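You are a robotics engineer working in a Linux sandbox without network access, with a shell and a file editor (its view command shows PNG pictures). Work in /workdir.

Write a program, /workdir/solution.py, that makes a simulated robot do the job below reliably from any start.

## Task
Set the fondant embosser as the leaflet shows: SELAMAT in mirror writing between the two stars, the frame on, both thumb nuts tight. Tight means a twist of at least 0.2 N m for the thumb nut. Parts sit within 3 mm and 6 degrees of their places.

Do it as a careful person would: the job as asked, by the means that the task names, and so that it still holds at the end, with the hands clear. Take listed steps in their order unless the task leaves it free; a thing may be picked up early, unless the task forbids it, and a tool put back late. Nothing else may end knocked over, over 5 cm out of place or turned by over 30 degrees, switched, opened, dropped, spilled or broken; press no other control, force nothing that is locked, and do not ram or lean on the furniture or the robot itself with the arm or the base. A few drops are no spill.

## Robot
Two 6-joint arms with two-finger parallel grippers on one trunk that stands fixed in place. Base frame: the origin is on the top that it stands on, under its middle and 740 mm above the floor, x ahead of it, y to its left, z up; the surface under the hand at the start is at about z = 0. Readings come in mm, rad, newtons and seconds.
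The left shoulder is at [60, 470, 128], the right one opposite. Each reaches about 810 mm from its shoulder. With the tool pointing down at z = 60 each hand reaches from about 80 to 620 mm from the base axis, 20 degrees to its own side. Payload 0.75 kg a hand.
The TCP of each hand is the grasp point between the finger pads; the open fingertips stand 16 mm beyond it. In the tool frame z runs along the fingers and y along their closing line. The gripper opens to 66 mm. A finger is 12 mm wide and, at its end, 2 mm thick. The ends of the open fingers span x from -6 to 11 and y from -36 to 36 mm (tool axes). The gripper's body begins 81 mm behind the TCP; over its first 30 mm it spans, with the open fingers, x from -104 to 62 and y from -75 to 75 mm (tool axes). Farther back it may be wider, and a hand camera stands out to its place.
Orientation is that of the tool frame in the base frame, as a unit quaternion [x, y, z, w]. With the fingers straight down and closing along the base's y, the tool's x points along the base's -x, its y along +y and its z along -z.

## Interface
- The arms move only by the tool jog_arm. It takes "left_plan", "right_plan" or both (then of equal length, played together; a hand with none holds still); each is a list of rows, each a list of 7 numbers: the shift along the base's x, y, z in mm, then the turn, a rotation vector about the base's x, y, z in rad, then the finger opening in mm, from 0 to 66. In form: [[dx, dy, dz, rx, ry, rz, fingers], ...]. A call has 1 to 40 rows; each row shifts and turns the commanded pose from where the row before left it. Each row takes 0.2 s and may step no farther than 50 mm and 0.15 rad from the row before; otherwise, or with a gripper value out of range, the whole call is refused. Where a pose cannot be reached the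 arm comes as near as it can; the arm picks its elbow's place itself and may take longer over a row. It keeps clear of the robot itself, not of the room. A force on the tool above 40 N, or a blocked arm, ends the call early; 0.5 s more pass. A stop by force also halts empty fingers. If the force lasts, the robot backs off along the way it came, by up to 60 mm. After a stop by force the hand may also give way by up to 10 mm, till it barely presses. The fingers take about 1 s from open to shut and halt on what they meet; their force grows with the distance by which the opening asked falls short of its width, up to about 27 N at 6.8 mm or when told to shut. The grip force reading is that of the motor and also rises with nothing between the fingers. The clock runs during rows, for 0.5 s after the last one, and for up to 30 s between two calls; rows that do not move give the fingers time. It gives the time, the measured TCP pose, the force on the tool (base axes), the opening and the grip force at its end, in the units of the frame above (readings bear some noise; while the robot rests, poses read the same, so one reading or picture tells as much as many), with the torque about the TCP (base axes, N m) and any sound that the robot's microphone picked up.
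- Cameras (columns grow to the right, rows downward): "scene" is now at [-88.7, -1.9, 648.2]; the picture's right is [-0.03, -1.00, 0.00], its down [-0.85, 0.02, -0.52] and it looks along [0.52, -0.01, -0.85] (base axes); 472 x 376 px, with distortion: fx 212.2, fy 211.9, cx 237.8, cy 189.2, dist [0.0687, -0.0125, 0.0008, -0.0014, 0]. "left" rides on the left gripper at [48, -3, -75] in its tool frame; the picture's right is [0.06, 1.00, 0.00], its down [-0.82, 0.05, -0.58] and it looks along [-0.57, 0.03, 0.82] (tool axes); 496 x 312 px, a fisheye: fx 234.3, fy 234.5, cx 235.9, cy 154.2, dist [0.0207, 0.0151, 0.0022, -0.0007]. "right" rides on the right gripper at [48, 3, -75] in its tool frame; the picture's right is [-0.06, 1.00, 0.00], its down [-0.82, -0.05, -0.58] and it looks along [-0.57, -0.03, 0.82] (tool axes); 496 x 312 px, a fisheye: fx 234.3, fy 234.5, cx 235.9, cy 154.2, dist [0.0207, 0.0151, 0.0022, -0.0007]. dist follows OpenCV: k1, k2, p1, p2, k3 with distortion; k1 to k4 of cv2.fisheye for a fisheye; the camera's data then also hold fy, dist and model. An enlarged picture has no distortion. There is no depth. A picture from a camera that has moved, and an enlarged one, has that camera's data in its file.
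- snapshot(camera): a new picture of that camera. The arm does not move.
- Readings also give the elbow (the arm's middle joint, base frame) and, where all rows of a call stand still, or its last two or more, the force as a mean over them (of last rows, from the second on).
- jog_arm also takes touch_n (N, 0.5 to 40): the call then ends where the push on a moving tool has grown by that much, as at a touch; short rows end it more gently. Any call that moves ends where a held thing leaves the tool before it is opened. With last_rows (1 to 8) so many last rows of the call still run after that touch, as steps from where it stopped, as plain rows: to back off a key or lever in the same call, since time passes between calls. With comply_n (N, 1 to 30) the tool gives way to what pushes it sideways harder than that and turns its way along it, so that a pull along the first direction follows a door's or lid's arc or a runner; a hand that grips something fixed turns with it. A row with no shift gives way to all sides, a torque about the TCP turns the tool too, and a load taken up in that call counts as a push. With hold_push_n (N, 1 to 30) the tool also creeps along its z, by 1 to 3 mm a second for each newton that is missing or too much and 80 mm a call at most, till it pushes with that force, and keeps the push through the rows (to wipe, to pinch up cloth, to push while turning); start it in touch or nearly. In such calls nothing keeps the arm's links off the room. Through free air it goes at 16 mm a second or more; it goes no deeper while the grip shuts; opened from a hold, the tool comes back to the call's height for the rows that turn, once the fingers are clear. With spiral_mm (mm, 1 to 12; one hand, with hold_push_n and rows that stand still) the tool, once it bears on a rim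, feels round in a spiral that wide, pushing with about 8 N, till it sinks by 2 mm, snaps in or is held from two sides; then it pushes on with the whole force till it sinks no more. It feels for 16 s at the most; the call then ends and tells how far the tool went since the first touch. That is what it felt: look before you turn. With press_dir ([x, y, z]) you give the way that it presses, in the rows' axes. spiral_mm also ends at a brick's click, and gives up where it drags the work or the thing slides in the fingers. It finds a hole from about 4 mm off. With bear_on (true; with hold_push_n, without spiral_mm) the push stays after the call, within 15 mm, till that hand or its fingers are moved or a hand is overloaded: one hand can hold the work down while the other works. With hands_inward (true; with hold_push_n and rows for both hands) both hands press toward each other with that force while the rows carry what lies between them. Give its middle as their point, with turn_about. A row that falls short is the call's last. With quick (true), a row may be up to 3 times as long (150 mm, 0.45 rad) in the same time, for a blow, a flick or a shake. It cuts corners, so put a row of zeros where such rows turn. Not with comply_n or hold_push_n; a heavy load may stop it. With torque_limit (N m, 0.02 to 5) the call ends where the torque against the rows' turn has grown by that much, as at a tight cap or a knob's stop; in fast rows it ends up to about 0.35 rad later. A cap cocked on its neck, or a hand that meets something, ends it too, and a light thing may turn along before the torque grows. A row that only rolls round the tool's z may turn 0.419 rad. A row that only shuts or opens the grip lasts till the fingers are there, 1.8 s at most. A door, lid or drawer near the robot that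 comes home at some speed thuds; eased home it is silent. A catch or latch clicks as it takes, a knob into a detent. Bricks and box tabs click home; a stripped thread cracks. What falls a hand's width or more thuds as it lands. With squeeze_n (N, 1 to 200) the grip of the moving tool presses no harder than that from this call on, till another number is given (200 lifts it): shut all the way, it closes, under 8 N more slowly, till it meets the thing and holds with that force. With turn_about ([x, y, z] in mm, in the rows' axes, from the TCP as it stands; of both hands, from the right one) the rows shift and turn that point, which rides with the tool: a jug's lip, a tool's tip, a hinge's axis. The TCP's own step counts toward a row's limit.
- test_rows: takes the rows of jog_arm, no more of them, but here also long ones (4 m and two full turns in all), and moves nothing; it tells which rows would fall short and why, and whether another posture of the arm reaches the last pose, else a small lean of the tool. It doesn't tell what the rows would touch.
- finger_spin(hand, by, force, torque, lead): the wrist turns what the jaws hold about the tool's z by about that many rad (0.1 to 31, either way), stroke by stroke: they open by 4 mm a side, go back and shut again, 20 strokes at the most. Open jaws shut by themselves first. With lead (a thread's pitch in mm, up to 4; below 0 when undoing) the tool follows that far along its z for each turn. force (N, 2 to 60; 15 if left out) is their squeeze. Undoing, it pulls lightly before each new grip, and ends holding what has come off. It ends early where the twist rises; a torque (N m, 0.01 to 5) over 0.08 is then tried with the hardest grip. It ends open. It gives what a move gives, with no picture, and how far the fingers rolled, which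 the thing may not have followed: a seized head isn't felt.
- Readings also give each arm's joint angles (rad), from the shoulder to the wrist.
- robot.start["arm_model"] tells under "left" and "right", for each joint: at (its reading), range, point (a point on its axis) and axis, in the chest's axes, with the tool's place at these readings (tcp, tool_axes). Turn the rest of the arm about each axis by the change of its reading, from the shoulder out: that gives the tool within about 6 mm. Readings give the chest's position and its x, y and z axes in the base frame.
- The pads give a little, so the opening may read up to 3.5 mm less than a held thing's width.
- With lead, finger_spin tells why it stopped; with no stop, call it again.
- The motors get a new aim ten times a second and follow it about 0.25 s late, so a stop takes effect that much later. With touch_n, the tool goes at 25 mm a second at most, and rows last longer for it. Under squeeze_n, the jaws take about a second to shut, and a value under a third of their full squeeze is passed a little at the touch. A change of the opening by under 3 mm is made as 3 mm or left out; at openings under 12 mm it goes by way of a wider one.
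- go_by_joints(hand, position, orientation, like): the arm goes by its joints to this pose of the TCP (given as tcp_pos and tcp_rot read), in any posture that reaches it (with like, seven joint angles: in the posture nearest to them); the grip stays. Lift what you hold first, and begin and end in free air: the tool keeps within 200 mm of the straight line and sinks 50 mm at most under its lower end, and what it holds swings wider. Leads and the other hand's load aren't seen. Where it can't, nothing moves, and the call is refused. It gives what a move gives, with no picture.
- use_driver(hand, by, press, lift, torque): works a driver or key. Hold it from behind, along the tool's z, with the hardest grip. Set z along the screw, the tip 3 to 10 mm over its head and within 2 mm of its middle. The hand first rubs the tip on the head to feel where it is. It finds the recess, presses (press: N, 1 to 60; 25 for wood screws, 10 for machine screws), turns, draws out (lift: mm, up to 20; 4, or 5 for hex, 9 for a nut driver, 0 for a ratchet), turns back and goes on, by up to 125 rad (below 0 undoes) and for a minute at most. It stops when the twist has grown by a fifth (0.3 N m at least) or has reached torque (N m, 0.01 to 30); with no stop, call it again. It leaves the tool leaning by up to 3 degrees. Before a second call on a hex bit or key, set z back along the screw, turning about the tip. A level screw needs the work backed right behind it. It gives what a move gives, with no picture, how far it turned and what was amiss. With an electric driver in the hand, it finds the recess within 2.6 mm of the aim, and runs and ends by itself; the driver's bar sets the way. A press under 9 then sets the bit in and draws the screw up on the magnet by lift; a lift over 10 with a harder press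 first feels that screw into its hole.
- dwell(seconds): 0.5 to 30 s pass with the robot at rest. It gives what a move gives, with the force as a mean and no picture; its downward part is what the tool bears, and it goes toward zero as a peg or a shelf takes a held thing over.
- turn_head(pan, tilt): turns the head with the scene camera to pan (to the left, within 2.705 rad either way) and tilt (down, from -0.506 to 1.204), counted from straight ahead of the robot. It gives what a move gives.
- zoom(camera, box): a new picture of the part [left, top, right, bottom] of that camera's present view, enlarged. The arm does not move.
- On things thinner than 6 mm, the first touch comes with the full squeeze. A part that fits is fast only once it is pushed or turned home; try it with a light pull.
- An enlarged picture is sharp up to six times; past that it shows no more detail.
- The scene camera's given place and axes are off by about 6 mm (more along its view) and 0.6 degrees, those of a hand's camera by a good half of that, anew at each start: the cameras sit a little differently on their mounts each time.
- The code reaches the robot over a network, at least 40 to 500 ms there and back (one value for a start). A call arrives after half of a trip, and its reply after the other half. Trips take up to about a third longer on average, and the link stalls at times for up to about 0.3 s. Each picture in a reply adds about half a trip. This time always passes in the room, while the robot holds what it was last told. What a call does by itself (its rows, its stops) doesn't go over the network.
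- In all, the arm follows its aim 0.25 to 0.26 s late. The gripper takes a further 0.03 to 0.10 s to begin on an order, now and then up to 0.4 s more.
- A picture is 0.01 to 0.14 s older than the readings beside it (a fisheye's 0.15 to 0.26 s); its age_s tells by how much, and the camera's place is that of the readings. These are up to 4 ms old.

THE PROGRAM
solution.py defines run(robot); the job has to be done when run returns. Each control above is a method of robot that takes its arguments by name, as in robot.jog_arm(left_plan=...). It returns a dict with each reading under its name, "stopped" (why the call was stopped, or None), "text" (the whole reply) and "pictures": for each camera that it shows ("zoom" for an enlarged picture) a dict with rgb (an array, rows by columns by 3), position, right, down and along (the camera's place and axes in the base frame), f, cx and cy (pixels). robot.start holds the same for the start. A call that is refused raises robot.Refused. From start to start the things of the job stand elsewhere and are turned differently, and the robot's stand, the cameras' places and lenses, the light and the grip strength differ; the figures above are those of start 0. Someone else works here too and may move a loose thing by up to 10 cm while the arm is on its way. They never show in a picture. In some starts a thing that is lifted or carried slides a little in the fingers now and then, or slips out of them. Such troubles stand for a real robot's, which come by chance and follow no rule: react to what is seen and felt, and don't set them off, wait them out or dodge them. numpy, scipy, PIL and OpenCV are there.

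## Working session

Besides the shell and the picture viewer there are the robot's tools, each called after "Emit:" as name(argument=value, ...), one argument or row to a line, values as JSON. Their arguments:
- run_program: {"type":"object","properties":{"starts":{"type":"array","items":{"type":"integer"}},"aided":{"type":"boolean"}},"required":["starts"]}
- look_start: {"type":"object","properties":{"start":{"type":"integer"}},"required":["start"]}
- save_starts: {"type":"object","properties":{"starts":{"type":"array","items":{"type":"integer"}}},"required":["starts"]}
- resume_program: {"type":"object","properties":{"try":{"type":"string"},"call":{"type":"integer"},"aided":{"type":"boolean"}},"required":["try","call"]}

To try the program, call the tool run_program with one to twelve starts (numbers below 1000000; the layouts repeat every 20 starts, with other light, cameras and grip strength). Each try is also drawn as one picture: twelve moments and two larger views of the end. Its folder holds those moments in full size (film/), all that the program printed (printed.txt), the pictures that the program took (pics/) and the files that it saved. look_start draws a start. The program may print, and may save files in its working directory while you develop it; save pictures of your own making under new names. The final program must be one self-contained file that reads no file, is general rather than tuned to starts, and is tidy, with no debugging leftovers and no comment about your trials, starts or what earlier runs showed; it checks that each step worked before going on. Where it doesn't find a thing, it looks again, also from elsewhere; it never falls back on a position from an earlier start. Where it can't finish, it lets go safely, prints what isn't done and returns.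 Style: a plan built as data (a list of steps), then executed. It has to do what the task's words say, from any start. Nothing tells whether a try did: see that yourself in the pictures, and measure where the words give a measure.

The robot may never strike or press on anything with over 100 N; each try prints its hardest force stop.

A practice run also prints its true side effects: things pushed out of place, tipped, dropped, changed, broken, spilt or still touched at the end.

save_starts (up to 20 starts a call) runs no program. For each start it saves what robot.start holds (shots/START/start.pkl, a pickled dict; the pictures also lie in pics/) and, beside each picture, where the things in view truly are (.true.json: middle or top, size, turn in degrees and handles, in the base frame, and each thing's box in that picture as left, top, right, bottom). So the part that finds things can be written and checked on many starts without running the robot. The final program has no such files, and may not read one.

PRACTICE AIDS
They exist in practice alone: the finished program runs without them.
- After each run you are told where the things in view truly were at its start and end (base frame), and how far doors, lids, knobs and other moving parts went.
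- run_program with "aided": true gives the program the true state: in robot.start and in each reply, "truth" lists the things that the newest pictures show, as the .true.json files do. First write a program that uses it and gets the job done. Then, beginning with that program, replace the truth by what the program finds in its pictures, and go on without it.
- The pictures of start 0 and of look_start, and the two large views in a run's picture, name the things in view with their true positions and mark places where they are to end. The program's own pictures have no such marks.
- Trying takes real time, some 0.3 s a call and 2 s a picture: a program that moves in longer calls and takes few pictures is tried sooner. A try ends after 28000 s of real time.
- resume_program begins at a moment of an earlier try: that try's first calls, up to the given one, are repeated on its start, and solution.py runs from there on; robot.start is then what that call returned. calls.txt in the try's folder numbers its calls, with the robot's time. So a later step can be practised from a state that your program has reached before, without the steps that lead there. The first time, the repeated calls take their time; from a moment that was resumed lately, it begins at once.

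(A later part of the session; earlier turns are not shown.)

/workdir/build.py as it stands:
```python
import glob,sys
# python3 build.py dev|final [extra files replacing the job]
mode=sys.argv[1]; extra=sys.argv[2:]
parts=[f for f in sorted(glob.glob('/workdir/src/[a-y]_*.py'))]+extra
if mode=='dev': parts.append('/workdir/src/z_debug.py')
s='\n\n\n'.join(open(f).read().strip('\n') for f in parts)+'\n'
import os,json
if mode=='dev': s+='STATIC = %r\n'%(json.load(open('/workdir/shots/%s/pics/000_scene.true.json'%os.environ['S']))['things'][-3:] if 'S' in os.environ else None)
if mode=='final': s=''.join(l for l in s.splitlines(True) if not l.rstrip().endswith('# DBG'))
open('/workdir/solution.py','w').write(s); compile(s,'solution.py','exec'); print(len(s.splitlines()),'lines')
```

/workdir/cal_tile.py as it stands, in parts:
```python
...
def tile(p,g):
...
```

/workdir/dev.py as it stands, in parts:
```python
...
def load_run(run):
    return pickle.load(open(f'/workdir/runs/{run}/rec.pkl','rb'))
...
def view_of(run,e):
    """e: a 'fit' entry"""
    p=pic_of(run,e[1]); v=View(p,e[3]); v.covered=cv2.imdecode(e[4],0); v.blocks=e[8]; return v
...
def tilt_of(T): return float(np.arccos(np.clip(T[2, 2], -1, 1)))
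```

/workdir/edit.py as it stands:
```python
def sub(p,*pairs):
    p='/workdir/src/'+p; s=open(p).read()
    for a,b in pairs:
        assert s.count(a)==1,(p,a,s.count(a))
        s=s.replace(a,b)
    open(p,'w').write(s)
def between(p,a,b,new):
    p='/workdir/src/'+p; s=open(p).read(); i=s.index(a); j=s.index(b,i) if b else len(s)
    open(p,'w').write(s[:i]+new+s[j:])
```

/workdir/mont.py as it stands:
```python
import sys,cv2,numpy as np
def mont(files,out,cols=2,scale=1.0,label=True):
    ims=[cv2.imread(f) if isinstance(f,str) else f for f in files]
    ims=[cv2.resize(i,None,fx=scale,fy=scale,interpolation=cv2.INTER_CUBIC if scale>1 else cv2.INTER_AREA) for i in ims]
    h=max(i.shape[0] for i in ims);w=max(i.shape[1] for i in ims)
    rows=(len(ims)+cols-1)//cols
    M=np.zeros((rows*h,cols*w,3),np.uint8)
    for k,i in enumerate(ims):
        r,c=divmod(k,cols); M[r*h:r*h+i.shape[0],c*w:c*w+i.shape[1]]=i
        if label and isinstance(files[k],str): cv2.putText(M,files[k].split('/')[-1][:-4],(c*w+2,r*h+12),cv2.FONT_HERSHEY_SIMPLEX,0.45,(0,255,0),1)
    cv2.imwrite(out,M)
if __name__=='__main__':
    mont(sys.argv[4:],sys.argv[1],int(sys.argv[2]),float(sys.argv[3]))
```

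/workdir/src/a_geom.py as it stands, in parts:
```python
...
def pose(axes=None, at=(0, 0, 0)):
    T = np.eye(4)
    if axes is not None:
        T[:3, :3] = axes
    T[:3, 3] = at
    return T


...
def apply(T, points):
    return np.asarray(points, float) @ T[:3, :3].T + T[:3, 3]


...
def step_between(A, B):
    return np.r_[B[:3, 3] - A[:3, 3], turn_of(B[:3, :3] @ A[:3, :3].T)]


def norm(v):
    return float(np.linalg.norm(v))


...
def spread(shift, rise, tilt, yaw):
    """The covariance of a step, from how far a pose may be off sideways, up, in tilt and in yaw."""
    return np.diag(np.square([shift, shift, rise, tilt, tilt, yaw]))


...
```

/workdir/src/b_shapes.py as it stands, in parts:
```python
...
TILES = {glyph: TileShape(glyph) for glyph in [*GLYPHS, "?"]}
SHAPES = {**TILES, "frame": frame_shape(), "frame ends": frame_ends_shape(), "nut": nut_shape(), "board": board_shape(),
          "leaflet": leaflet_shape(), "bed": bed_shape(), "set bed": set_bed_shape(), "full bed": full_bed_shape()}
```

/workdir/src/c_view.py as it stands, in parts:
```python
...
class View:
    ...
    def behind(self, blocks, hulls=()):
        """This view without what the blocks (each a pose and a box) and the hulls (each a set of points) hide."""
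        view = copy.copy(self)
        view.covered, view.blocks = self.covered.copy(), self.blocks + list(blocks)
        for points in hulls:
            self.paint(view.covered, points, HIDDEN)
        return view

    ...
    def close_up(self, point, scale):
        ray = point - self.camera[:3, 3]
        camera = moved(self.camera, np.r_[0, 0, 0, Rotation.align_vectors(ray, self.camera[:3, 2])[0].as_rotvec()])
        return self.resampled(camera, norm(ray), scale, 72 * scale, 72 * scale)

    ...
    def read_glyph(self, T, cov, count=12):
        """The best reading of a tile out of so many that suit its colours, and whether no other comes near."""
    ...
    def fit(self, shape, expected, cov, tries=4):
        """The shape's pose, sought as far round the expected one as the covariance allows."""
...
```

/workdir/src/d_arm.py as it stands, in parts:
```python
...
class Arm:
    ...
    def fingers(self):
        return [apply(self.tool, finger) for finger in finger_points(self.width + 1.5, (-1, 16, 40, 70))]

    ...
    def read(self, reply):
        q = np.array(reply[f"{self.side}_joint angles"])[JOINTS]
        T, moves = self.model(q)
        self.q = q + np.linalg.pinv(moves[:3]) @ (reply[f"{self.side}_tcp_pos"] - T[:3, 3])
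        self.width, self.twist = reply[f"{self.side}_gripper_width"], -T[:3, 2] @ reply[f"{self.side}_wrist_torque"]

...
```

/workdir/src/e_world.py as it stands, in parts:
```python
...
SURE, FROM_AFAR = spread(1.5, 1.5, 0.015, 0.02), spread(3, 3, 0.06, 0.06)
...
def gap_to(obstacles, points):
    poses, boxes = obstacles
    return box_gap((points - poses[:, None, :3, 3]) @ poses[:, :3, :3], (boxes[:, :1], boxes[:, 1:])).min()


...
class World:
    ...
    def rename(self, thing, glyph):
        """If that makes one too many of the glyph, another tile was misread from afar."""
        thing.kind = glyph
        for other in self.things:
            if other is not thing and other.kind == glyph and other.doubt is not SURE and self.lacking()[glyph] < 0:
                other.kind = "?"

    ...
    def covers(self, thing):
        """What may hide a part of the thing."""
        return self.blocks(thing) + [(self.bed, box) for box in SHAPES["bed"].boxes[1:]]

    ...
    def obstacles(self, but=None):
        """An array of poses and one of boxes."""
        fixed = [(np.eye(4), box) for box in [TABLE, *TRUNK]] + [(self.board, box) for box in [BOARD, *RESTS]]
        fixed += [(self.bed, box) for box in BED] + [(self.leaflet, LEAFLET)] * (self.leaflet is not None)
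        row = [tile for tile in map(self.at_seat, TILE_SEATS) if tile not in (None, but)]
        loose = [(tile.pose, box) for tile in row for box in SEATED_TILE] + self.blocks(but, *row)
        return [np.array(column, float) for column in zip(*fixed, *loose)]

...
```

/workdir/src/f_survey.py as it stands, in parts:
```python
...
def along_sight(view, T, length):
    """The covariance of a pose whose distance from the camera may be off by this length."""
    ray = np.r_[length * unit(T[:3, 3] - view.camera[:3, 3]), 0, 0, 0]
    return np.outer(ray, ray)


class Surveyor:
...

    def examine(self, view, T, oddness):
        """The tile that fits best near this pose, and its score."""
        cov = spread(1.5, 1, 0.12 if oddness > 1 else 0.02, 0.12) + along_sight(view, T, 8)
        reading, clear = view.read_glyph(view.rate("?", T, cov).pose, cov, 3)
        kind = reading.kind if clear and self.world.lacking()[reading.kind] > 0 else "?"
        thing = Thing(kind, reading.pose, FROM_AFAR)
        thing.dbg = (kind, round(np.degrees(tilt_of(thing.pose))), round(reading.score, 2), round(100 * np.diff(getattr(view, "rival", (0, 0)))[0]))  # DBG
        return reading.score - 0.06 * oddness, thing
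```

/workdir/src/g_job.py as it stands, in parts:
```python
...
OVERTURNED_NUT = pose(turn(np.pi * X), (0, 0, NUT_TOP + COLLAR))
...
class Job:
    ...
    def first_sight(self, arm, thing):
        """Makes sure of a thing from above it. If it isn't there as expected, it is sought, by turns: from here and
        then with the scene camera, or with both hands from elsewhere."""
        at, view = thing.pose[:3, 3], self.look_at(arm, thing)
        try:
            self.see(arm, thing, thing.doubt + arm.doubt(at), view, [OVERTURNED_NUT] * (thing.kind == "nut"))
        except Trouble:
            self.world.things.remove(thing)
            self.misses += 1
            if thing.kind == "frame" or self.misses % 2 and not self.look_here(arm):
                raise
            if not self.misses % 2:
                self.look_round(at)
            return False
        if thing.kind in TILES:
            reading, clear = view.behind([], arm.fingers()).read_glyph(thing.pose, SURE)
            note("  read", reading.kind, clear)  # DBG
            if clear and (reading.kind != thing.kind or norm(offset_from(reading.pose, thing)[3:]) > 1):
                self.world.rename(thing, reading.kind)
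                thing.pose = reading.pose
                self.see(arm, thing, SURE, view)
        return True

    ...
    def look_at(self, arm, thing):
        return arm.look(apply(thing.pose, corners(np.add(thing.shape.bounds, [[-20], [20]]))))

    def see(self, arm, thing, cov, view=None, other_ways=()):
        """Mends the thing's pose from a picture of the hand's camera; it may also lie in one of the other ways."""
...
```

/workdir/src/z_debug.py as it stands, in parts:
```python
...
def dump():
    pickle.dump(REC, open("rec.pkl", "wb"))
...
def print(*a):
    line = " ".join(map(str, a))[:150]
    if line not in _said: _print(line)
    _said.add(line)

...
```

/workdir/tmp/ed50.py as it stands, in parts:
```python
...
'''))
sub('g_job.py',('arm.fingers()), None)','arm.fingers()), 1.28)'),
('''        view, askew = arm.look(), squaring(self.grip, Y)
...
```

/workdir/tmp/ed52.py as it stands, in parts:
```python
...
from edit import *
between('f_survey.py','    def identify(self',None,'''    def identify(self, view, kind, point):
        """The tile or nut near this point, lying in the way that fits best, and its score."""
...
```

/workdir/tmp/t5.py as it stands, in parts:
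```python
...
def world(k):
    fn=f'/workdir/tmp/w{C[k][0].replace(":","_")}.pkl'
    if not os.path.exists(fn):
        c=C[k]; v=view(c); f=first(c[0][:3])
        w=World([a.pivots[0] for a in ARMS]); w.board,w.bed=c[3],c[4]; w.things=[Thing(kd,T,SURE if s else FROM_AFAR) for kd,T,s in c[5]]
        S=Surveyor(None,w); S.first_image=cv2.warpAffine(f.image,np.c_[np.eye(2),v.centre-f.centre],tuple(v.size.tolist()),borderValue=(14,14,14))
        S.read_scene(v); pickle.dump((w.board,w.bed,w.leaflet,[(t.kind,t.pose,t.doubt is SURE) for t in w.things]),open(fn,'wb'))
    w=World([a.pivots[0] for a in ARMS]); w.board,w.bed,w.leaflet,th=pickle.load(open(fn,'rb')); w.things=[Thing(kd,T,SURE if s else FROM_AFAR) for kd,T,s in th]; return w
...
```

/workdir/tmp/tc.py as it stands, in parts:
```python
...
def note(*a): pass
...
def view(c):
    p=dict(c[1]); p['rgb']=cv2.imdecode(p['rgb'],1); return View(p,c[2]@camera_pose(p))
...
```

View /workdir/m.png

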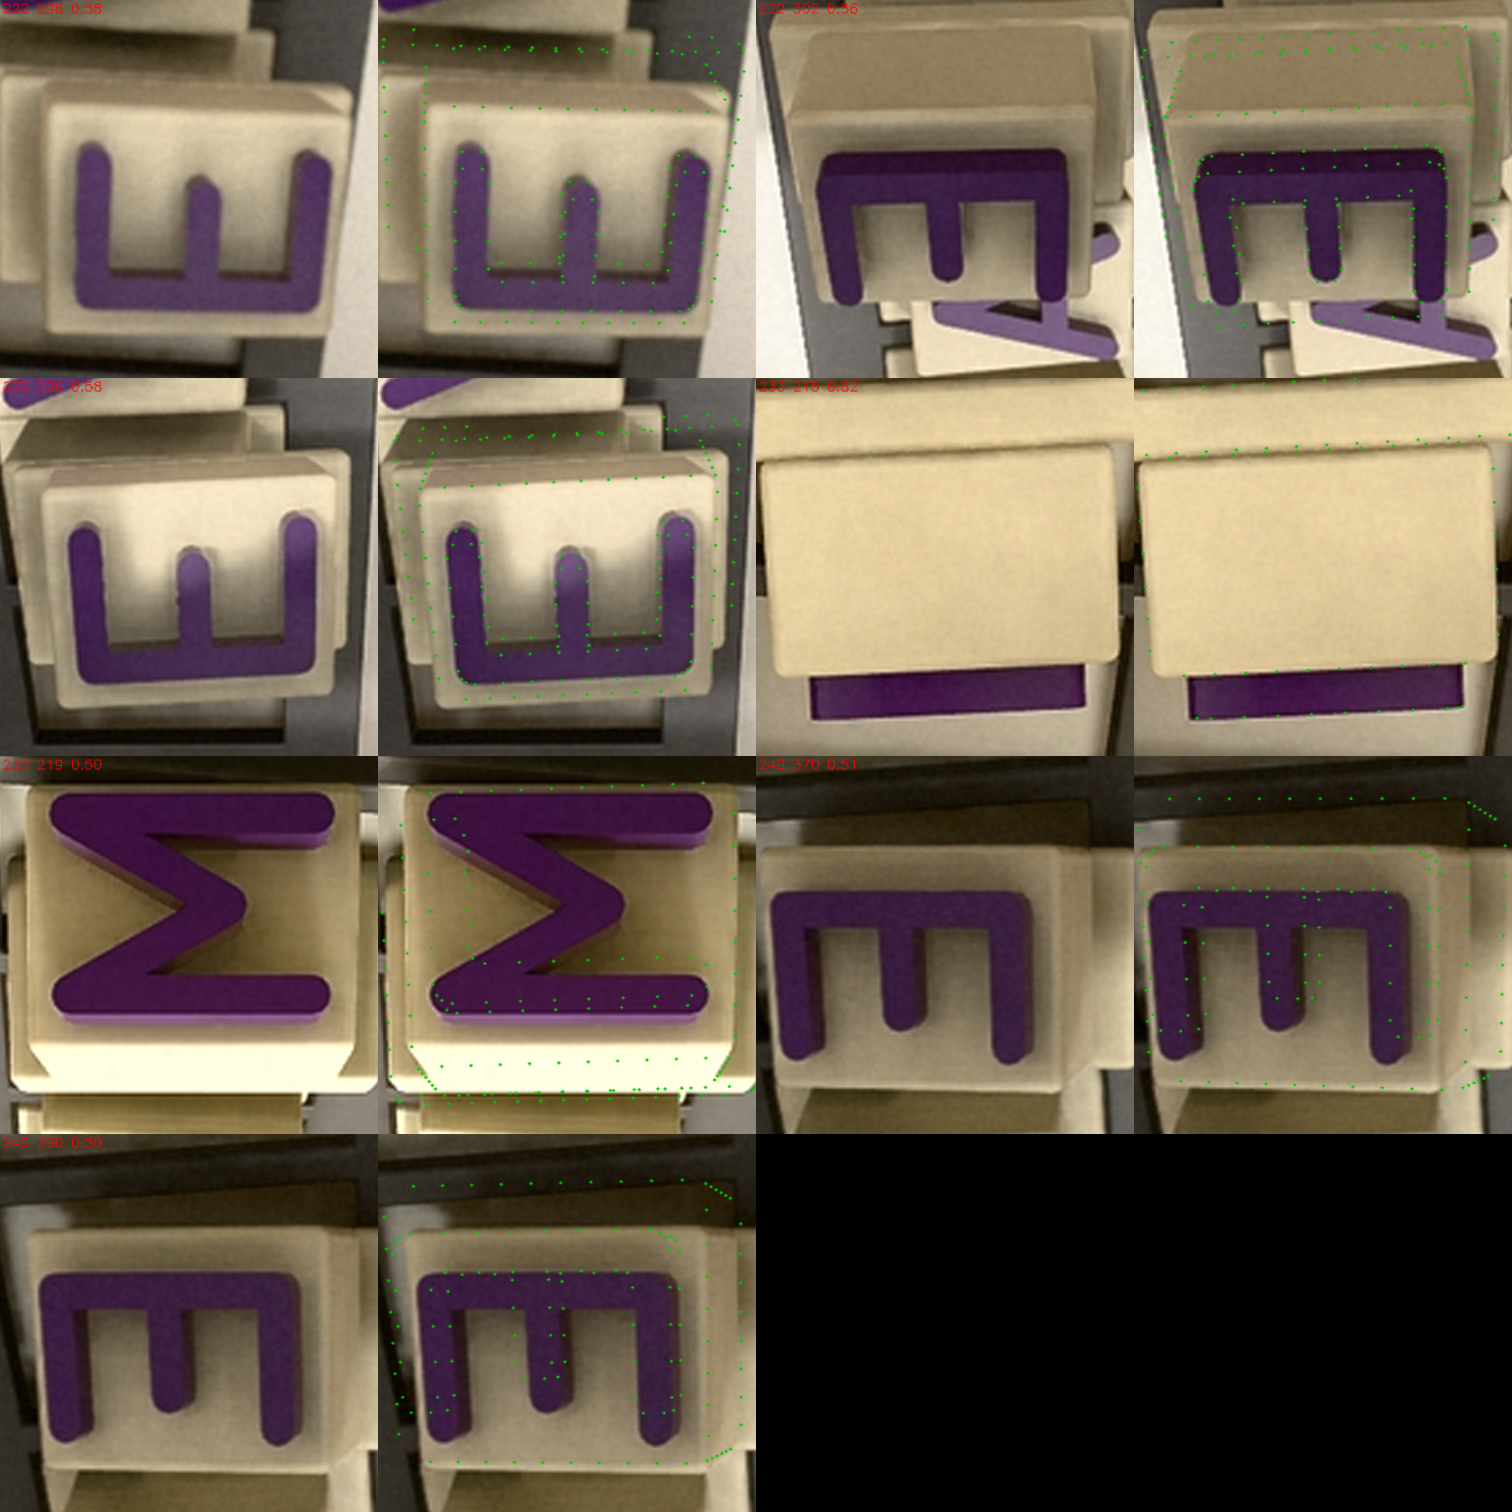

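```bash
cd /workdir && cat > tmp/u2.py <<'E'
exec(open('/workdir/dev.py').read())
import re
cases=[]
for d in sorted(glob.glob('/workdir/runs/05[01]_start*')):
    run=os.path.basename(d)
    if not os.path.exists(d+'/rec.pkl'): continue
    L=open(d+'/notes.txt').read().split('\n')
    ns=[(int(m[2]),float(m[3])) for l in L if (m:=re.match(r'  see (\S) (\d+) ([\d.]+)',l)) and float(m[3])<0.62]
    if not ns: continue
    R=load_run(run)
    truth={}
    for e in R:
        if e[0]=='call' and e[4].get('truth'): truth[e[1]]=e[4]['truth']
    for n,s in ns:
        e=[e for e in R if e[0]=='fit' and e[1]==n][0]
        cases.append((run,e,truth.get(n) or truth.get(n-1)))
    print(run,ns)
pickle.dump(cases,open('/workdir/tmp/u2.pkl','wb'))
print(cases[0][2][:2])
E
PYTHONPATH=$PYTHONPATH:. python3 tmp/u2.py; grep -n "def spread" -A8 src/a_geom.py; grep -n "def doubt" -A10 src/d_arm.py; grep -n "def look" -A16 src/d_arm.py
```

```text
050_start220 [(113, 0.44), (139, 0.44), (187, 0.47)]
050_start222 [(193, 0.44), (213, 0.54), (233, 0.52), (254, 0.47), (274, 0.55), (295, 0.51)]
050_start224 [(109, 0.32), (112, 0.36)]
050_start229 [(84, 0.58)]
050_start230 [(161, 0.55), (184, 0.54), (225, 0.56), (248, 0.59), (249, 0.61), (509, 0.2)]
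050_start232 [(117, 0.53), (138, 0.56), (158, 0.56), (197, 0.53), (217, 0.54)]
050_start233 [(43, 0.27)]
050_start236 [(69, 0.27), (144, 0.6), (160, 0.51), (306, 0.51), (342, 0.54)]
050_start239 [(114, 0.28), (140, 0.32), (144, 0.51), (170, 0.34), (192, 0.49), (218, 0.28), (241, 0.53), (287, 0.21), (293, 0.19), (296, 0.57)]
050_start241 [(159, 0.4)]
051_start220 [(214, 0.59), (341, 0.42)]
051_start222 [(298, 0.58), (299, 0.61), (302, 0.56), (322, 0.6), (323, 0.59), (326, 0.58), (367, 0.61), (371, 0.57), (391, 0.59), (392, 0.61), (394, 0.56), (438, 0.48), (458, 0.61)]
051_start232 [(185, 0.31)]
051_start233 [(219, 0.5), (222, 0.31), (227, 0.46), (251, 0.49), (298, 0.48), (304, 0.44), (346, 0.48), (352, 0.58)]
051_start236 [(95, 0.32)]
051_start239 [(207, 0.4)]
051_start244 [(459, 0.56), (496, 0.39)]
051_start249 [(292, 0.39), (370, 0.51), (390, 0.5), (407, 0.38), (410, 0.36), (417, 0.47), (437, 0.5), (475, 0.49), (495, 0.54), (533, 0.53)]
051_start251 [(144, 0.6), (160, 0.6)]
[{'name': 'star tile', 'centre': [305.0, 62.0, 38.0], 'size': [20.0, 34.0, 24.0], 'yaw': 90.0, 'tilt': 0, 'foot_top_z': [26.0, 51.0]}, {'name': 'letter t tile', 'centre': [322.0, 8.0, 41.0], 'size': [20.0, 34.0, 24.0], 'yaw': -26.0, 'tilt': 90, 'foot_top_z': [31.0, 51.0]}]
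81:def spread(shift, rise, tilt, yaw):
82-    """The covariance of a step, from how far a pose may be off sideways, up, in tilt and in yaw."""
83-    return np.diag(np.square([shift, shift, rise, tilt, tilt, yaw]))
84-
85-
86-def carried(cov, lever):
87-    """The covariance of a step, taken over to a point that lies by the lever from the first."""
88-    A = np.eye(6)
89-    A[:3, 3:] = np.cross(np.eye(3), lever).T
102:    def doubt(self, point):
103-        """How far a thing at this point may seem to be off, seen from the hand."""
104-        moves = self.fault_moves(self.q)
105-        return carried(2 * (moves @ self.fault_cov @ moves.T + WOBBLE), point - self.tool[:3, 3])
106-
107-    def learn(self, fit, true_pose):
108-        lever = self.tool[:3, 3] - fit.pose[:3, 3]
109-        seen_from = true_pose @ inv(fit.pose) @ self.tool
110-        self.sights = [s for s in self.sights if np.abs(s[0] - self.q).max() > 0.06]
111-        self.sights.append((self.q, seen_from, np.linalg.inv(carried(fit.cov, lever) + WOBBLE)))
112-        for _ in range(3):
124:    def look(self, points=None):
125-        """An enlarged picture of the points, or else of all round the fingertips."""
126-        box = WIDE_BOX
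127-        if points is not None:
128-            box = zoom_box(self.lens, apply(inv(self.tool @ self.mount @ self.eye), points), 110)
129-        picture = self.robot.zoom(camera=self.side, box=box)["pictures"]["zoom"]
130-        return View(picture, self.tool @ self.mount @ inv(self.model(self.q)[0]) @ camera_pose(picture))
131-
132-    def fingers(self):
133-        return [apply(self.tool, finger) for finger in finger_points(self.width + 1.5, (-1, 16, 40, 70))]
134-
135-    def find_fingertips(self, view):
136-        """Tells from the fingertips in the picture how the camera sits on the hand."""
137-        fit = view.fit(fingertip_shape(self.width), self.tool, spread(4.5, 5, 0.004, 0.005), 16)
138-        note("tips", self.side, fit.share, step_between(self.tool, fit.pose))  # DBG
139-        if fit.share > 0.76:
140-            self.mount = inv(fit.pose) @ self.tool @ self.mount
```

```bash
cd /workdir && cat > tmp/u3.py <<'E'
exec(open('/workdir/dev.py').read())
from multiprocessing import Pool
cases=pickle.load(open('/workdir/tmp/u2.pkl','rb'))
def reconsider(view, kind, T):
    near = view.close_up(apply(T, 14 * Z), 2)
    wide = spread(3, 3, 0.2, 0.12) + along_sight(view, T, 8)
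    fits = [near.fit(SHAPES[k], T, wide, 10) for k in {kind, "?"}]
    readings = [view.read_glyph(f.pose, wide / 4, 4) for f in fits]
    reading, clear = max(readings, key=lambda r: r[0].score)
    kind = reading.kind if clear else kind
    return kind, clear, view.fit(SHAPES[kind], reading.pose, SURE), reading.score
def one(c):
    run,e,truth=c
    v=view_of(run,e); t=time.time()
    kind,clear,f,score=reconsider(v,e[2],e[5])
    mid=apply(f.pose,12*Z)
    tr=min([x for x in truth or [] if 'tile' in x['name']],key=lambda x:norm(mid-x['centre']),default=None)
    s=f"{run} {e[1]} {e[2]} {e[7][1]:.2f} -> {kind} {int(clear)} {f.share:.2f} sc {score:.2f} tilt {np.degrees(tilt_of(f.pose)):.0f} "
    if tr: s+=f"| {tr['name'][:8]} d {norm(mid-tr['centre']):.1f} tilt {tr['tilt']}"
    return s+f" t {time.time()-t:.1f}"
with Pool(2) as p:
    for s in p.imap(one,cases,4): print(s)
E
OMP_NUM_THREADS=1 PYTHONPATH=$PYTHONPATH:. python3 tmp/u3.py
```

```text
050_start220 113 ? 0.44 -> * 1 0.45 sc 0.72 tilt 80 | letter a d 150.1 tilt 0 t 0.3
050_start220 139 ? 0.44 -> * 1 0.42 sc 0.68 tilt 74 | letter a d 150.9 tilt 0 t 0.2
050_start220 187 ? 0.47 -> * 1 0.54 sc 0.71 tilt 77 | letter a d 150.6 tilt 0 t 0.2
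050_start222 193 ? 0.44 -> ? 0 0.45 sc 0.09 tilt 63 | letter a d 126.4 tilt 0 t 0.3
050_start222 213 ? 0.54 -> ? 0 0.47 sc 0.41 tilt 64 | letter a d 142.4 tilt 0 t 0.3
050_start222 233 ? 0.52 -> L 1 0.54 sc 0.55 tilt 59 | letter a d 143.1 tilt 0 t 0.3
050_start222 254 ? 0.47 -> ? 0 0.41 sc 0.68 tilt 44 | letter a d 135.5 tilt 0 t 0.2
050_start222 274 ? 0.55 -> ? 0 0.51 sc 0.49 tilt 59 | letter a d 142.6 tilt 0 t 0.2
050_start222 295 ? 0.51 -> ? 0 0.45 sc 0.86 tilt 88 | letter a d 138.2 tilt 0 t 0.2
050_start224 109 T 0.32 -> T 0 0.34 sc -0.25 tilt 18 | letter t d 77.4 tilt 0 t 0.4
050_start224 112 ? 0.36 -> A 1 0.38 sc 0.57 tilt 13 | letter t d 6.3 tilt 0 t 0.2
050_start229 84 * 0.58 -> * 1 0.73 sc 1.60 tilt 2 | star til d 9.9 tilt 0 t 0.4
050_start230 161 A 0.55 -> A 1 0.72 sc 1.48 tilt 17 | letter a d 5.2 tilt 21 t 0.4
050_start230 184 A 0.54 -> A 1 0.71 sc 1.39 tilt 16 | letter a d 5.2 tilt 21 t 0.4
050_start230 225 A 0.56 -> A 1 0.61 sc 1.43 tilt 16 | letter a d 5.4 tilt 21 t 0.4
050_start230 248 A 0.59 -> A 1 0.72 sc 1.46 tilt 16 | letter a d 5.5 tilt 21 t 0.4
050_start230 249 A 0.61 -> A 1 0.78 sc 1.61 tilt 20 | letter a d 5.1 tilt 21 t 0.4
050_start230 509 * 0.20 -> * 0 0.20 sc -0.40 tilt 17 | star til d 81.0 tilt 0 t 0.4
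050_start232 117 ? 0.53 -> ? 0 0.53 sc 0.51 tilt 118 | letter a d 145.7 tilt 0 t 0.2
050_start232 138 ? 0.56 -> ? 0 0.54 sc 0.54 tilt 125 | letter a d 146.4 tilt 0 t 0.2
050_start232 158 ? 0.56 -> ? 0 0.49 sc 0.65 tilt 116 | letter a d 142.9 tilt 0 t 0.3
050_start232 197 ? 0.53 -> ? 0 0.45 sc 0.57 tilt 105 | letter a d 144.2 tilt 0 t 0.3
050_start232 217 ? 0.54 -> ? 0 0.54 sc 0.56 tilt 125 | letter a d 147.1 tilt 0 t 0.3
050_start233 43 * 0.27 -> * 0 0.28 sc -0.33 tilt 12 | letter a d 71.5 tilt 0 t 0.5
050_start236 69 T 0.27 -> T 0 0.31 sc -0.29 tilt 18 | letter a d 46.7 tilt 0 t 0.4
050_start236 144 A 0.60 -> A 1 0.67 sc 1.16 tilt 3 | letter a d 4.8 tilt 0 t 0.4
050_start236 160 A 0.51 -> A 1 0.74 sc 1.20 tilt 17 | letter a d 6.8 tilt 18 t 0.4
050_start236 306 A 0.51 -> A 1 0.78 sc 1.37 tilt 14 | letter a d 6.4 tilt 13 t 0.4
050_start236 342 A 0.54 -> A 1 0.74 sc 1.24 tilt 18 | letter a d 6.6 tilt 17 t 0.4
050_start239 114 ? 0.28 -> ? 0 0.30 sc 0.82 tilt 16 | letter a d 63.2 tilt 0 t 0.3
050_start239 140 ? 0.32 -> ? 0 0.41 sc 0.04 tilt 22 | letter m d 181.9 tilt 0 t 0.2
050_start239 144 ? 0.51 -> ? 0 0.46 sc 1.02 tilt 58 | letter m d 184.4 tilt 0 t 0.2
050_start239 170 ? 0.34 -> ? 0 0.30 sc -0.04 tilt 7 | letter a d 49.5 tilt 0 t 0.3
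050_start239 192 ? 0.49 -> ? 0 0.50 sc 1.10 tilt 53 | letter m d 182.8 tilt 0 t 0.3
050_start239 218 ? 0.28 -> ? 0 0.35 sc -0.06 tilt 31 | letter a d 55.7 tilt 0 t 0.3
050_start239 241 ? 0.53 -> ? 0 0.50 sc 1.10 tilt 54 | letter m d 183.0 tilt 0 t 0.3
050_start239 287 ? 0.21 -> ? 0 0.47 sc 0.98 tilt 83 | letter m d 192.6 tilt 0 t 0.2
050_start239 293 ? 0.19 -> ? 0 0.28 sc 0.12 tilt 82 | letter m d 180.0 tilt 0 t 0.2
050_start239 296 ? 0.57 -> M 1 0.49 sc 1.29 tilt 29 | letter m d 268.9 tilt 0 t 0.3
050_start241 159 ? 0.40 -> ? 0 0.39 sc 0.55 tilt 48 | letter l d 216.7 tilt 0 t 0.2
051_start220 214 A 0.59 -> A 1 0.60 sc 1.57 tilt 1 | letter a d 2.8 tilt 0 t 0.4
051_start220 341 A 0.42 -> A 0 0.72 sc 1.05 tilt 97 | letter a d 5.7 tilt 104 t 0.4
051_start222 298 E 0.58 -> E 1 0.66 sc 1.68 tilt 15 | letter e d 7.7 tilt 15 t 0.5
051_start222 299 E 0.61 -> E 1 0.68 sc 1.64 tilt 15 | letter e d 7.8 tilt 15 t 0.4
051_start222 302 E 0.56 -> E 1 0.76 sc 1.70 tilt 14 | letter e d 7.2 tilt 15 t 0.4
051_start222 322 E 0.60 -> E 1 0.67 sc 1.65 tilt 13 | letter e d 7.9 tilt 15 t 0.4
051_start222 323 E 0.59 -> E 1 0.69 sc 1.66 tilt 14 | letter e d 8.3 tilt 15 t 0.4
051_start222 326 E 0.58 -> E 1 0.72 sc 1.87 tilt 15 | letter e d 7.8 tilt 15 t 0.4
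051_start222 367 E 0.61 -> E 1 0.67 sc 1.66 tilt 14 | letter e d 7.7 tilt 15 t 0.4
051_start222 371 E 0.57 -> E 1 0.59 sc 1.64 tilt 9 | letter e d 9.3 tilt 15 t 0.4
051_start222 391 E 0.59 -> E 1 0.67 sc 1.70 tilt 15 | letter e d 8.1 tilt 15 t 0.4
051_start222 392 E 0.61 -> E 1 0.68 sc 1.64 tilt 14 | letter e d 8.3 tilt 15 t 0.4
051_start222 394 E 0.56 -> E 1 0.71 sc 1.79 tilt 15 | letter e d 7.3 tilt 15 t 0.5
051_start222 438 E 0.48 -> E 1 0.78 sc 1.71 tilt 14 | letter e d 7.1 tilt 15 t 0.4
051_start222 458 E 0.61 -> E 1 0.63 sc 1.64 tilt 14 | letter e d 7.7 tilt 15 t 0.4
051_start232 185 A 0.31 -> A 0 0.26 sc -0.44 tilt 5 | letter t d 59.8 tilt 0 t 0.5
051_start233 219 L 0.50 -> M 1 0.71 sc 1.60 tilt 69 | letter m d 5.3 tilt 68 t 0.4
051_start233 222 ? 0.31 -> ? 0 0.27 sc -0.50 tilt 11 | letter l d 107.3 tilt 0 t 0.2
051_start233 227 ? 0.46 -> ? 0 0.40 sc -0.35 tilt 64 | letter e d 283.2 tilt 0 t 0.2
051_start233 251 L 0.49 -> M 1 0.71 sc 1.59 tilt 69 | letter m d 5.3 tilt 68 t 0.4
051_start233 298 L 0.48 -> M 1 0.71 sc 1.62 tilt 69 | letter m d 5.1 tilt 68 t 0.5
051_start233 304 ? 0.44 -> ? 0 0.44 sc -0.29 tilt 65 | letter e d 283.1 tilt 0 t 0.3
051_start233 346 L 0.48 -> M 1 0.70 sc 1.55 tilt 69 | letter m d 5.2 tilt 68 t 0.5
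051_start233 352 ? 0.58 -> ? 0 0.53 sc -0.18 tilt 93 | letter e d 322.5 tilt 0 t 0.3
051_start236 95 A 0.32 -> A 0 0.27 sc -0.44 tilt 21 | letter a d 95.8 tilt 0 t 0.4
051_start239 207 A 0.40 -> A 1 0.47 sc 0.94 tilt 20 | letter a d 6.0 tilt 0 t 0.4
051_start244 459 S 0.56 -> S 0 0.61 sc 0.56 tilt 107 | letter s d 12.4 tilt 104 t 0.4
051_start244 496 S 0.39 -> A 1 0.75 sc 1.19 tilt 99 | letter s d 13.5 tilt 104 t 0.4
051_start249 292 L 0.39 -> L 0 0.35 sc -0.24 tilt 14 | letter l d 75.8 tilt 0 t 0.4
051_start249 370 E 0.51 -> E 0 0.52 sc 0.96 tilt 30 | letter e d 15.4 tilt 19 t 0.5
051_start249 390 E 0.50 -> E 1 0.49 sc 1.04 tilt 32 | letter e d 16.9 tilt 19 t 0.5
051_start249 407 ? 0.38 -> ? 0 0.43 sc 0.51 tilt 143 | letter e d 220.1 tilt 19 t 0.3
051_start249 410 ? 0.36 -> L 1 0.42 sc 0.88 tilt 56 | letter e d 273.8 tilt 19 t 0.3
051_start249 417 ? 0.47 -> ? 0 0.52 sc 0.98 tilt 54 | letter e d 221.7 tilt 19 t 0.2
051_start249 437 E 0.50 -> E 1 0.52 sc 1.11 tilt 29 | letter e d 15.7 tilt 19 t 0.4
051_start249 475 E 0.49 -> E 1 0.54 sc 1.11 tilt 29 | letter e d 14.9 tilt 19 t 0.4
051_start249 495 E 0.54 -> E 1 0.53 sc 1.09 tilt 29 | letter e d 15.4 tilt 19 t 0.5
051_start249 533 E 0.53 -> E 1 0.54 sc 1.15 tilt 31 | letter e d 13.8 tilt 19 t 0.5
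051_start251 144 ? 0.60 -> T 1 0.66 sc 1.21 tilt 112 | letter t d 12.3 tilt 112 t 0.3
051_start251 160 T 0.60 -> T 1 0.61 sc 1.33 tilt 2 | letter t d 7.8 tilt 0 t 0.4
```

```bash
cd /workdir && cat > tmp/u3.py <<'E'
exec(open('/workdir/dev.py').read())
from multiprocessing import Pool
cases=pickle.load(open('/workdir/tmp/u2.pkl','rb'))
def reconsider(view, kind, T, P):
    near = view.close_up(apply(T, 14 * Z), P['scale'])
    wide = spread(*P['sp'])
    fit = max((near.fit(SHAPES[k], T, wide, P['tries']) for k in {kind, "?"}), key=lambda f: f.share)
    reading, clear = view.read_glyph(fit.pose, FROM_AFAR, 4)
    kind = reading.kind if clear else kind
    return kind, clear, view.fit(SHAPES[kind], reading.pose, FROM_AFAR), reading.score
PS=[dict(scale=2,sp=(4,9,0.15,0.12),tries=16),dict(scale=2,sp=(5,10,0.15,0.1),tries=40),dict(scale=1,sp=(5,10,0.15,0.1),tries=16),dict(scale=3,sp=(5,10,0.15,0.1),tries=30)]
def one(c):
    run,e,truth=c
    v=view_of(run,e); t=time.time()
    s=f"{run[:3]}_{run[-3:]} {e[1]} {e[2]} {e[7][1]:.2f}"
    for P in PS:
        kind,clear,f,score=reconsider(v,e[2],e[5],P)
        mid=apply(f.pose,12*Z)
        tr=min([x for x in truth or [] if 'tile' in x['name']],key=lambda x:norm(mid-x['centre']),default=None)
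        s+=f" | {kind} {f.share:.2f} t{np.degrees(tilt_of(f.pose)):3.0f} d{norm(mid-tr['centre']):3.0f}"
    s+=f" || {tr['name'][7]} {tr['tilt']}"
    return norm(mid-tr['centre'])<25, s+f" t {time.time()-t:.1f}"
with Pool(2) as p:
    out=p.map(one,cases,4)
for real,s in out:
    if real: print(s)
import re
print('false max',np.max([[float(x) for x in re.findall(r'\| \S (\d\.\d\d)',s)] for real,s in out if not real],0))
E
OMP_NUM_THREADS=1 PYTHONPATH=$PYTHONPATH:. python3 tmp/u3.py
```

```text
050_224 112 ? 0.36 | ? 0.43 t 16 d  3 | ? 0.43 t 15 d  3 | ? 0.43 t 15 d  3 | ? 0.42 t 13 d  2 || t 0 t 1.2
050_229 84 * 0.58 | * 0.73 t  2 d 10 | * 0.73 t  2 d 10 | * 0.73 t  2 d 10 | * 0.73 t  2 d 10 || l 0 t 2.1
050_230 161 A 0.55 | A 0.73 t 17 d  5 | A 0.73 t 17 d  5 | A 0.72 t 16 d  5 | A 0.73 t 17 d  5 || a 21 t 1.9
050_230 184 A 0.54 | A 0.73 t 17 d  5 | A 0.73 t 17 d  5 | A 0.70 t 15 d  5 | A 0.81 t 19 d  5 || a 21 t 1.9
050_230 225 A 0.56 | A 0.61 t  7 d  7 | A 0.62 t  8 d  7 | A 0.71 t 15 d  5 | A 0.80 t 19 d  5 || a 21 t 1.9
050_230 248 A 0.59 | A 0.64 t  7 d  7 | A 0.65 t  7 d  7 | A 0.73 t 16 d  6 | A 0.73 t 17 d  6 || a 21 t 1.9
050_230 249 A 0.61 | A 0.58 t  3 d 12 | A 0.73 t 11 d  6 | A 0.78 t 15 d  6 | A 0.78 t 21 d  5 || a 21 t 1.8
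050_236 144 A 0.60 | A 0.67 t  3 d  5 | A 0.67 t  3 d  5 | A 0.59 t  2 d  6 | A 0.66 t  3 d  5 || a 0 t 2.0
050_236 160 A 0.51 | A 0.75 t 17 d  7 | * 0.49 t 14 d 19 | L 0.52 t 15 d  8 | A 0.75 t 17 d  7 || a 18 t 2.4
050_236 306 A 0.51 | A 0.78 t 14 d  6 | A 0.78 t 14 d  6 | A 0.78 t 14 d  6 | A 0.78 t 14 d  6 || a 13 t 2.2
050_236 342 A 0.54 | A 0.75 t 17 d  7 | A 0.75 t 17 d  7 | A 0.49 t 17 d  7 | A 0.75 t 17 d  7 || a 17 t 2.1
051_220 214 A 0.59 | A 0.62 t  3 d  4 | A 0.62 t  3 d  4 | A 0.62 t  3 d  4 | A 0.60 t  2 d  3 || a 0 t 2.0
051_220 341 A 0.42 | A 0.72 t 97 d  6 | A 0.72 t 99 d  6 | A 0.72 t 99 d  6 | A 0.77 t104 d  1 || a 104 t 2.0
051_222 298 E 0.58 | E 0.67 t 15 d  8 | E 0.67 t 15 d  8 | E 0.63 t  7 d 10 | E 0.67 t 15 d  8 || e 15 t 2.2
051_222 299 E 0.61 | E 0.63 t  7 d 11 | E 0.68 t 13 d  8 | E 0.68 t 13 d  8 | A 0.70 t 16 d  8 || a 0 t 2.1
051_222 302 E 0.56 | E 0.51 t  4 d 17 | E 0.54 t  7 d 11 | T 0.59 t 16 d 14 | E 0.76 t 14 d  7 || e 15 t 2.2
051_222 322 E 0.60 | E 0.68 t 15 d  8 | E 0.68 t 15 d  8 | E 0.68 t 15 d  8 | E 0.68 t 15 d  8 || e 15 t 2.3
051_222 323 E 0.59 | E 0.69 t 14 d  8 | E 0.69 t 14 d  8 | E 0.69 t 14 d  8 | E 0.68 t 14 d  8 || e 15 t 2.2
051_222 326 E 0.58 | E 0.73 t 16 d  8 | L 0.65 t 14 d 10 | L 0.64 t  2 d 15 | E 0.73 t 16 d  8 || e 15 t 2.1
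051_222 367 E 0.61 | E 0.66 t 15 d  8 | E 0.66 t 15 d  8 | E 0.60 t  6 d 10 | E 0.66 t 15 d  8 || e 15 t 2.1
051_222 371 E 0.57 | E 0.59 t  9 d 10 | E 0.60 t 11 d  8 | E 0.69 t 16 d  8 | L 0.58 t 16 d 20 || e 15 t 2.1
051_222 391 E 0.59 | E 0.68 t 15 d  8 | E 0.68 t 15 d  8 | E 0.68 t 15 d  8 | E 0.68 t 15 d  8 || e 15 t 2.1
051_222 392 E 0.61 | E 0.68 t 14 d  8 | E 0.68 t 14 d  8 | E 0.55 t 27 d  6 | E 0.68 t 14 d  8 || e 15 t 2.2
051_222 394 E 0.56 | E 0.72 t 15 d  7 | E 0.72 t 15 d  7 | E 0.72 t 15 d  7 | E 0.72 t 15 d  7 || e 15 t 2.1
051_222 438 E 0.48 | E 0.78 t 14 d  7 | E 0.78 t 14 d  7 | L 0.57 t 18 d 14 | E 0.78 t 14 d  7 || e 15 t 2.2
051_222 458 E 0.61 | E 0.65 t 15 d  8 | E 0.65 t 15 d  8 | E 0.62 t  7 d 11 | E 0.65 t 15 d  8 || e 15 t 2.1
051_233 219 L 0.50 | M 0.71 t 69 d  5 | M 0.71 t 69 d  5 | M 0.73 t 52 d  6 | M 0.70 t 69 d  5 || m 68 t 2.2
051_233 251 L 0.49 | M 0.71 t 69 d  5 | M 0.71 t 69 d  5 | M 0.72 t 52 d  6 | M 0.71 t 69 d  5 || m 68 t 2.3
051_233 298 L 0.48 | M 0.71 t 69 d  5 | M 0.71 t 69 d  5 | M 0.71 t 69 d  5 | M 0.71 t 69 d  5 || m 68 t 2.2
051_233 346 L 0.48 | M 0.70 t 69 d  5 | M 0.72 t 53 d  6 | M 0.74 t 52 d  6 | M 0.70 t 69 d  5 || m 68 t 2.0
051_239 207 A 0.40 | A 0.80 t  1 d  7 | A 0.80 t  1 d  7 | A 0.39 t 15 d  5 | A 0.80 t  1 d  7 || a 0 t 2.2
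051_244 459 S 0.56 | S 0.60 t106 d 12 | S 0.60 t106 d 12 | S 0.61 t101 d 12 | S 0.64 t101 d 12 || s 104 t 1.9
051_244 496 S 0.39 | A 0.75 t 99 d 13 | S 0.72 t 99 d 13 | T 0.68 t 99 d 13 | A 0.75 t 99 d 13 || s 104 t 2.0
051_249 370 E 0.51 | E 0.66 t 19 d  3 | E 0.66 t 19 d  3 | E 0.67 t 20 d  2 | E 0.66 t 19 d  3 || e 19 t 2.1
051_249 390 E 0.50 | E 0.66 t 18 d  2 | E 0.66 t 18 d  2 | E 0.68 t 20 d  2 | E 0.66 t 18 d  2 || e 19 t 2.1
051_249 437 E 0.50 | E 0.54 t 24 d 17 | E 0.65 t 18 d  2 | E 0.70 t 20 d  2 | E 0.70 t 20 d  2 || e 19 t 2.0
051_249 475 E 0.49 | E 0.64 t 18 d  1 | E 0.66 t 19 d  3 | E 0.64 t 18 d  1 | E 0.67 t 19 d  3 || e 19 t 2.1
051_249 495 E 0.54 | E 0.69 t 20 d  2 | E 0.68 t 20 d  2 | E 0.69 t 20 d  2 | E 0.65 t 20 d  3 || e 19 t 2.0
051_249 533 E 0.53 | E 0.66 t 19 d  2 | E 0.67 t 19 d  2 | E 0.65 t 19 d  2 | E 0.66 t 20 d  3 || e 19 t 2.0
051_251 144 ? 0.60 | T 0.68 t115 d 11 | T 0.69 t115 d 11 | T 0.68 t115 d 11 | T 0.69 t115 d 11 || t 112 t 1.2
051_251 160 T 0.60 | T 0.61 t  2 d  8 | T 0.61 t  2 d  8 | T 0.62 t  2 d  9 | T 0.66 t  1 d 10 || t 0 t 1.9
false max [0.58 0.61 0.57 0.61]
```

```bash
cd /workdir && cat > tmp/ed.py <<'E'
from edit import sub
sub('g_job.py',
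('''        at, view = thing.pose[:3, 3], self.look_at(arm, thing)
        try:
            self.see(arm, thing, thing.doubt + arm.doubt(at), view, [OVERTURNED_NUT] * (thing.kind == "nut"))
''','''        at, view = thing.pose[:3, 3], self.look_at(arm, thing)
        doubt = thing.doubt + arm.doubt(at)
        if thing.kind in TILES:
            self.surveyor.reconsider(view.behind(self.world.covers(thing), arm.fingers()), thing, doubt)
        try:
            self.see(arm, thing, doubt, view, [OVERTURNED_NUT] * (thing.kind == "nut"))
'''))
sub('f_survey.py',
('''    def examine(self, view, T, oddness):
''','''    def reconsider(self, view, tile, doubt):
        """A tile that fits poorly from close by may lean, lie higher or lower than thought, or have been misread."""
        if view.fit(tile.shape, tile.pose, doubt).share > 0.63:
            return
        near, wide = view.close_up(apply(tile.pose, 14 * Z), 3), spread(5, 10, 0.15, 0.1)
        rough = max((near.fit(SHAPES[kind], tile.pose, wide, 30) for kind in (tile.kind, "?")), key=lambda f: f.share)
        reading, clear = view.read_glyph(rough.pose, FROM_AFAR, 4)
        kind = reading.kind if clear else tile.kind
        fit = view.fit(SHAPES[kind], reading.pose, FROM_AFAR)
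        note("  reconsider", tile.kind, kind, fit.share, step_between(tile.pose, fit.pose))  # DBG
        if fit.share > 0.63 and gap_to(self.world.obstacles(tile), apply(fit.pose, [12 * Z])) > 2:
            self.world.rename(tile, kind)
            tile.pose = fit.pose

    def examine(self, view, T, oddness):
'''))
E
PYTHONPATH=$PYTHONPATH:. python3 tmp/ed.py; grep -n "def apply" -A4 src/a_geom.py; cat tmp/job_drop2.py; python3 build.py dev tmp/job_drop2.py && python3 smoke.py
```

```text
43:def apply(T, points):
44-    return np.asarray(points, float) @ T[:3, :3].T + T[:3, 3]
45-
46-
47-def moved(T, step):
_insert = Job.insert
DROPS, RNG, HOW_MANY = collections.Counter(), [], {}
del PLAN[PLAN.index(("survey", "the row of tiles")) + 1:]
def _drop_insert(self, arm, seat, place):
    global MAXCALLS
    MAXCALLS = 1500
    if not RNG:
        RNG.append(np.random.default_rng(int(1000 * abs(sum(self.robot.start["left_tcp_pos"]) + sum(self.robot.start["pictures"]["scene"]["position"])))))
        for k in RNG[0].choice(9, 4, replace=False): HOW_MANY[TILE_SEATS[k].name] = 1
    if DROPS[seat.name] < HOW_MANY.get(seat.name, 0):
        DROPS[seat.name] += 1
        low = raised(self.world.bed @ place, seat.rim + seat.hover) @ inv(self.grip)
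        b, u = aloft(low), RNG[0].uniform(-0.3, 0.8)
        self.travel(arm, moved(b, (arm.tool - b)[:3, 3] * (1, 1, 0) * u) if u > 0 else moved(b, (low - b)[:3, 3] * u / -0.3))
        note("TESTDROP", seat.name, SPY[0].n, (arm.tool @ self.grip)[:3, 3])
        arm.grip(self.spare); arm.grip(0)
    return _insert(self, arm, seat, place)
Job.insert = _drop_insert
_pano = Surveyor.panorama
def _pano2(self):
    self.robot.snapshot(camera="scene")
    return _pano(self)
Surveyor.panorama = _pano2
2061 lines
calls 0 pictures 0 cpu 0
smoke ok jog_arm
```

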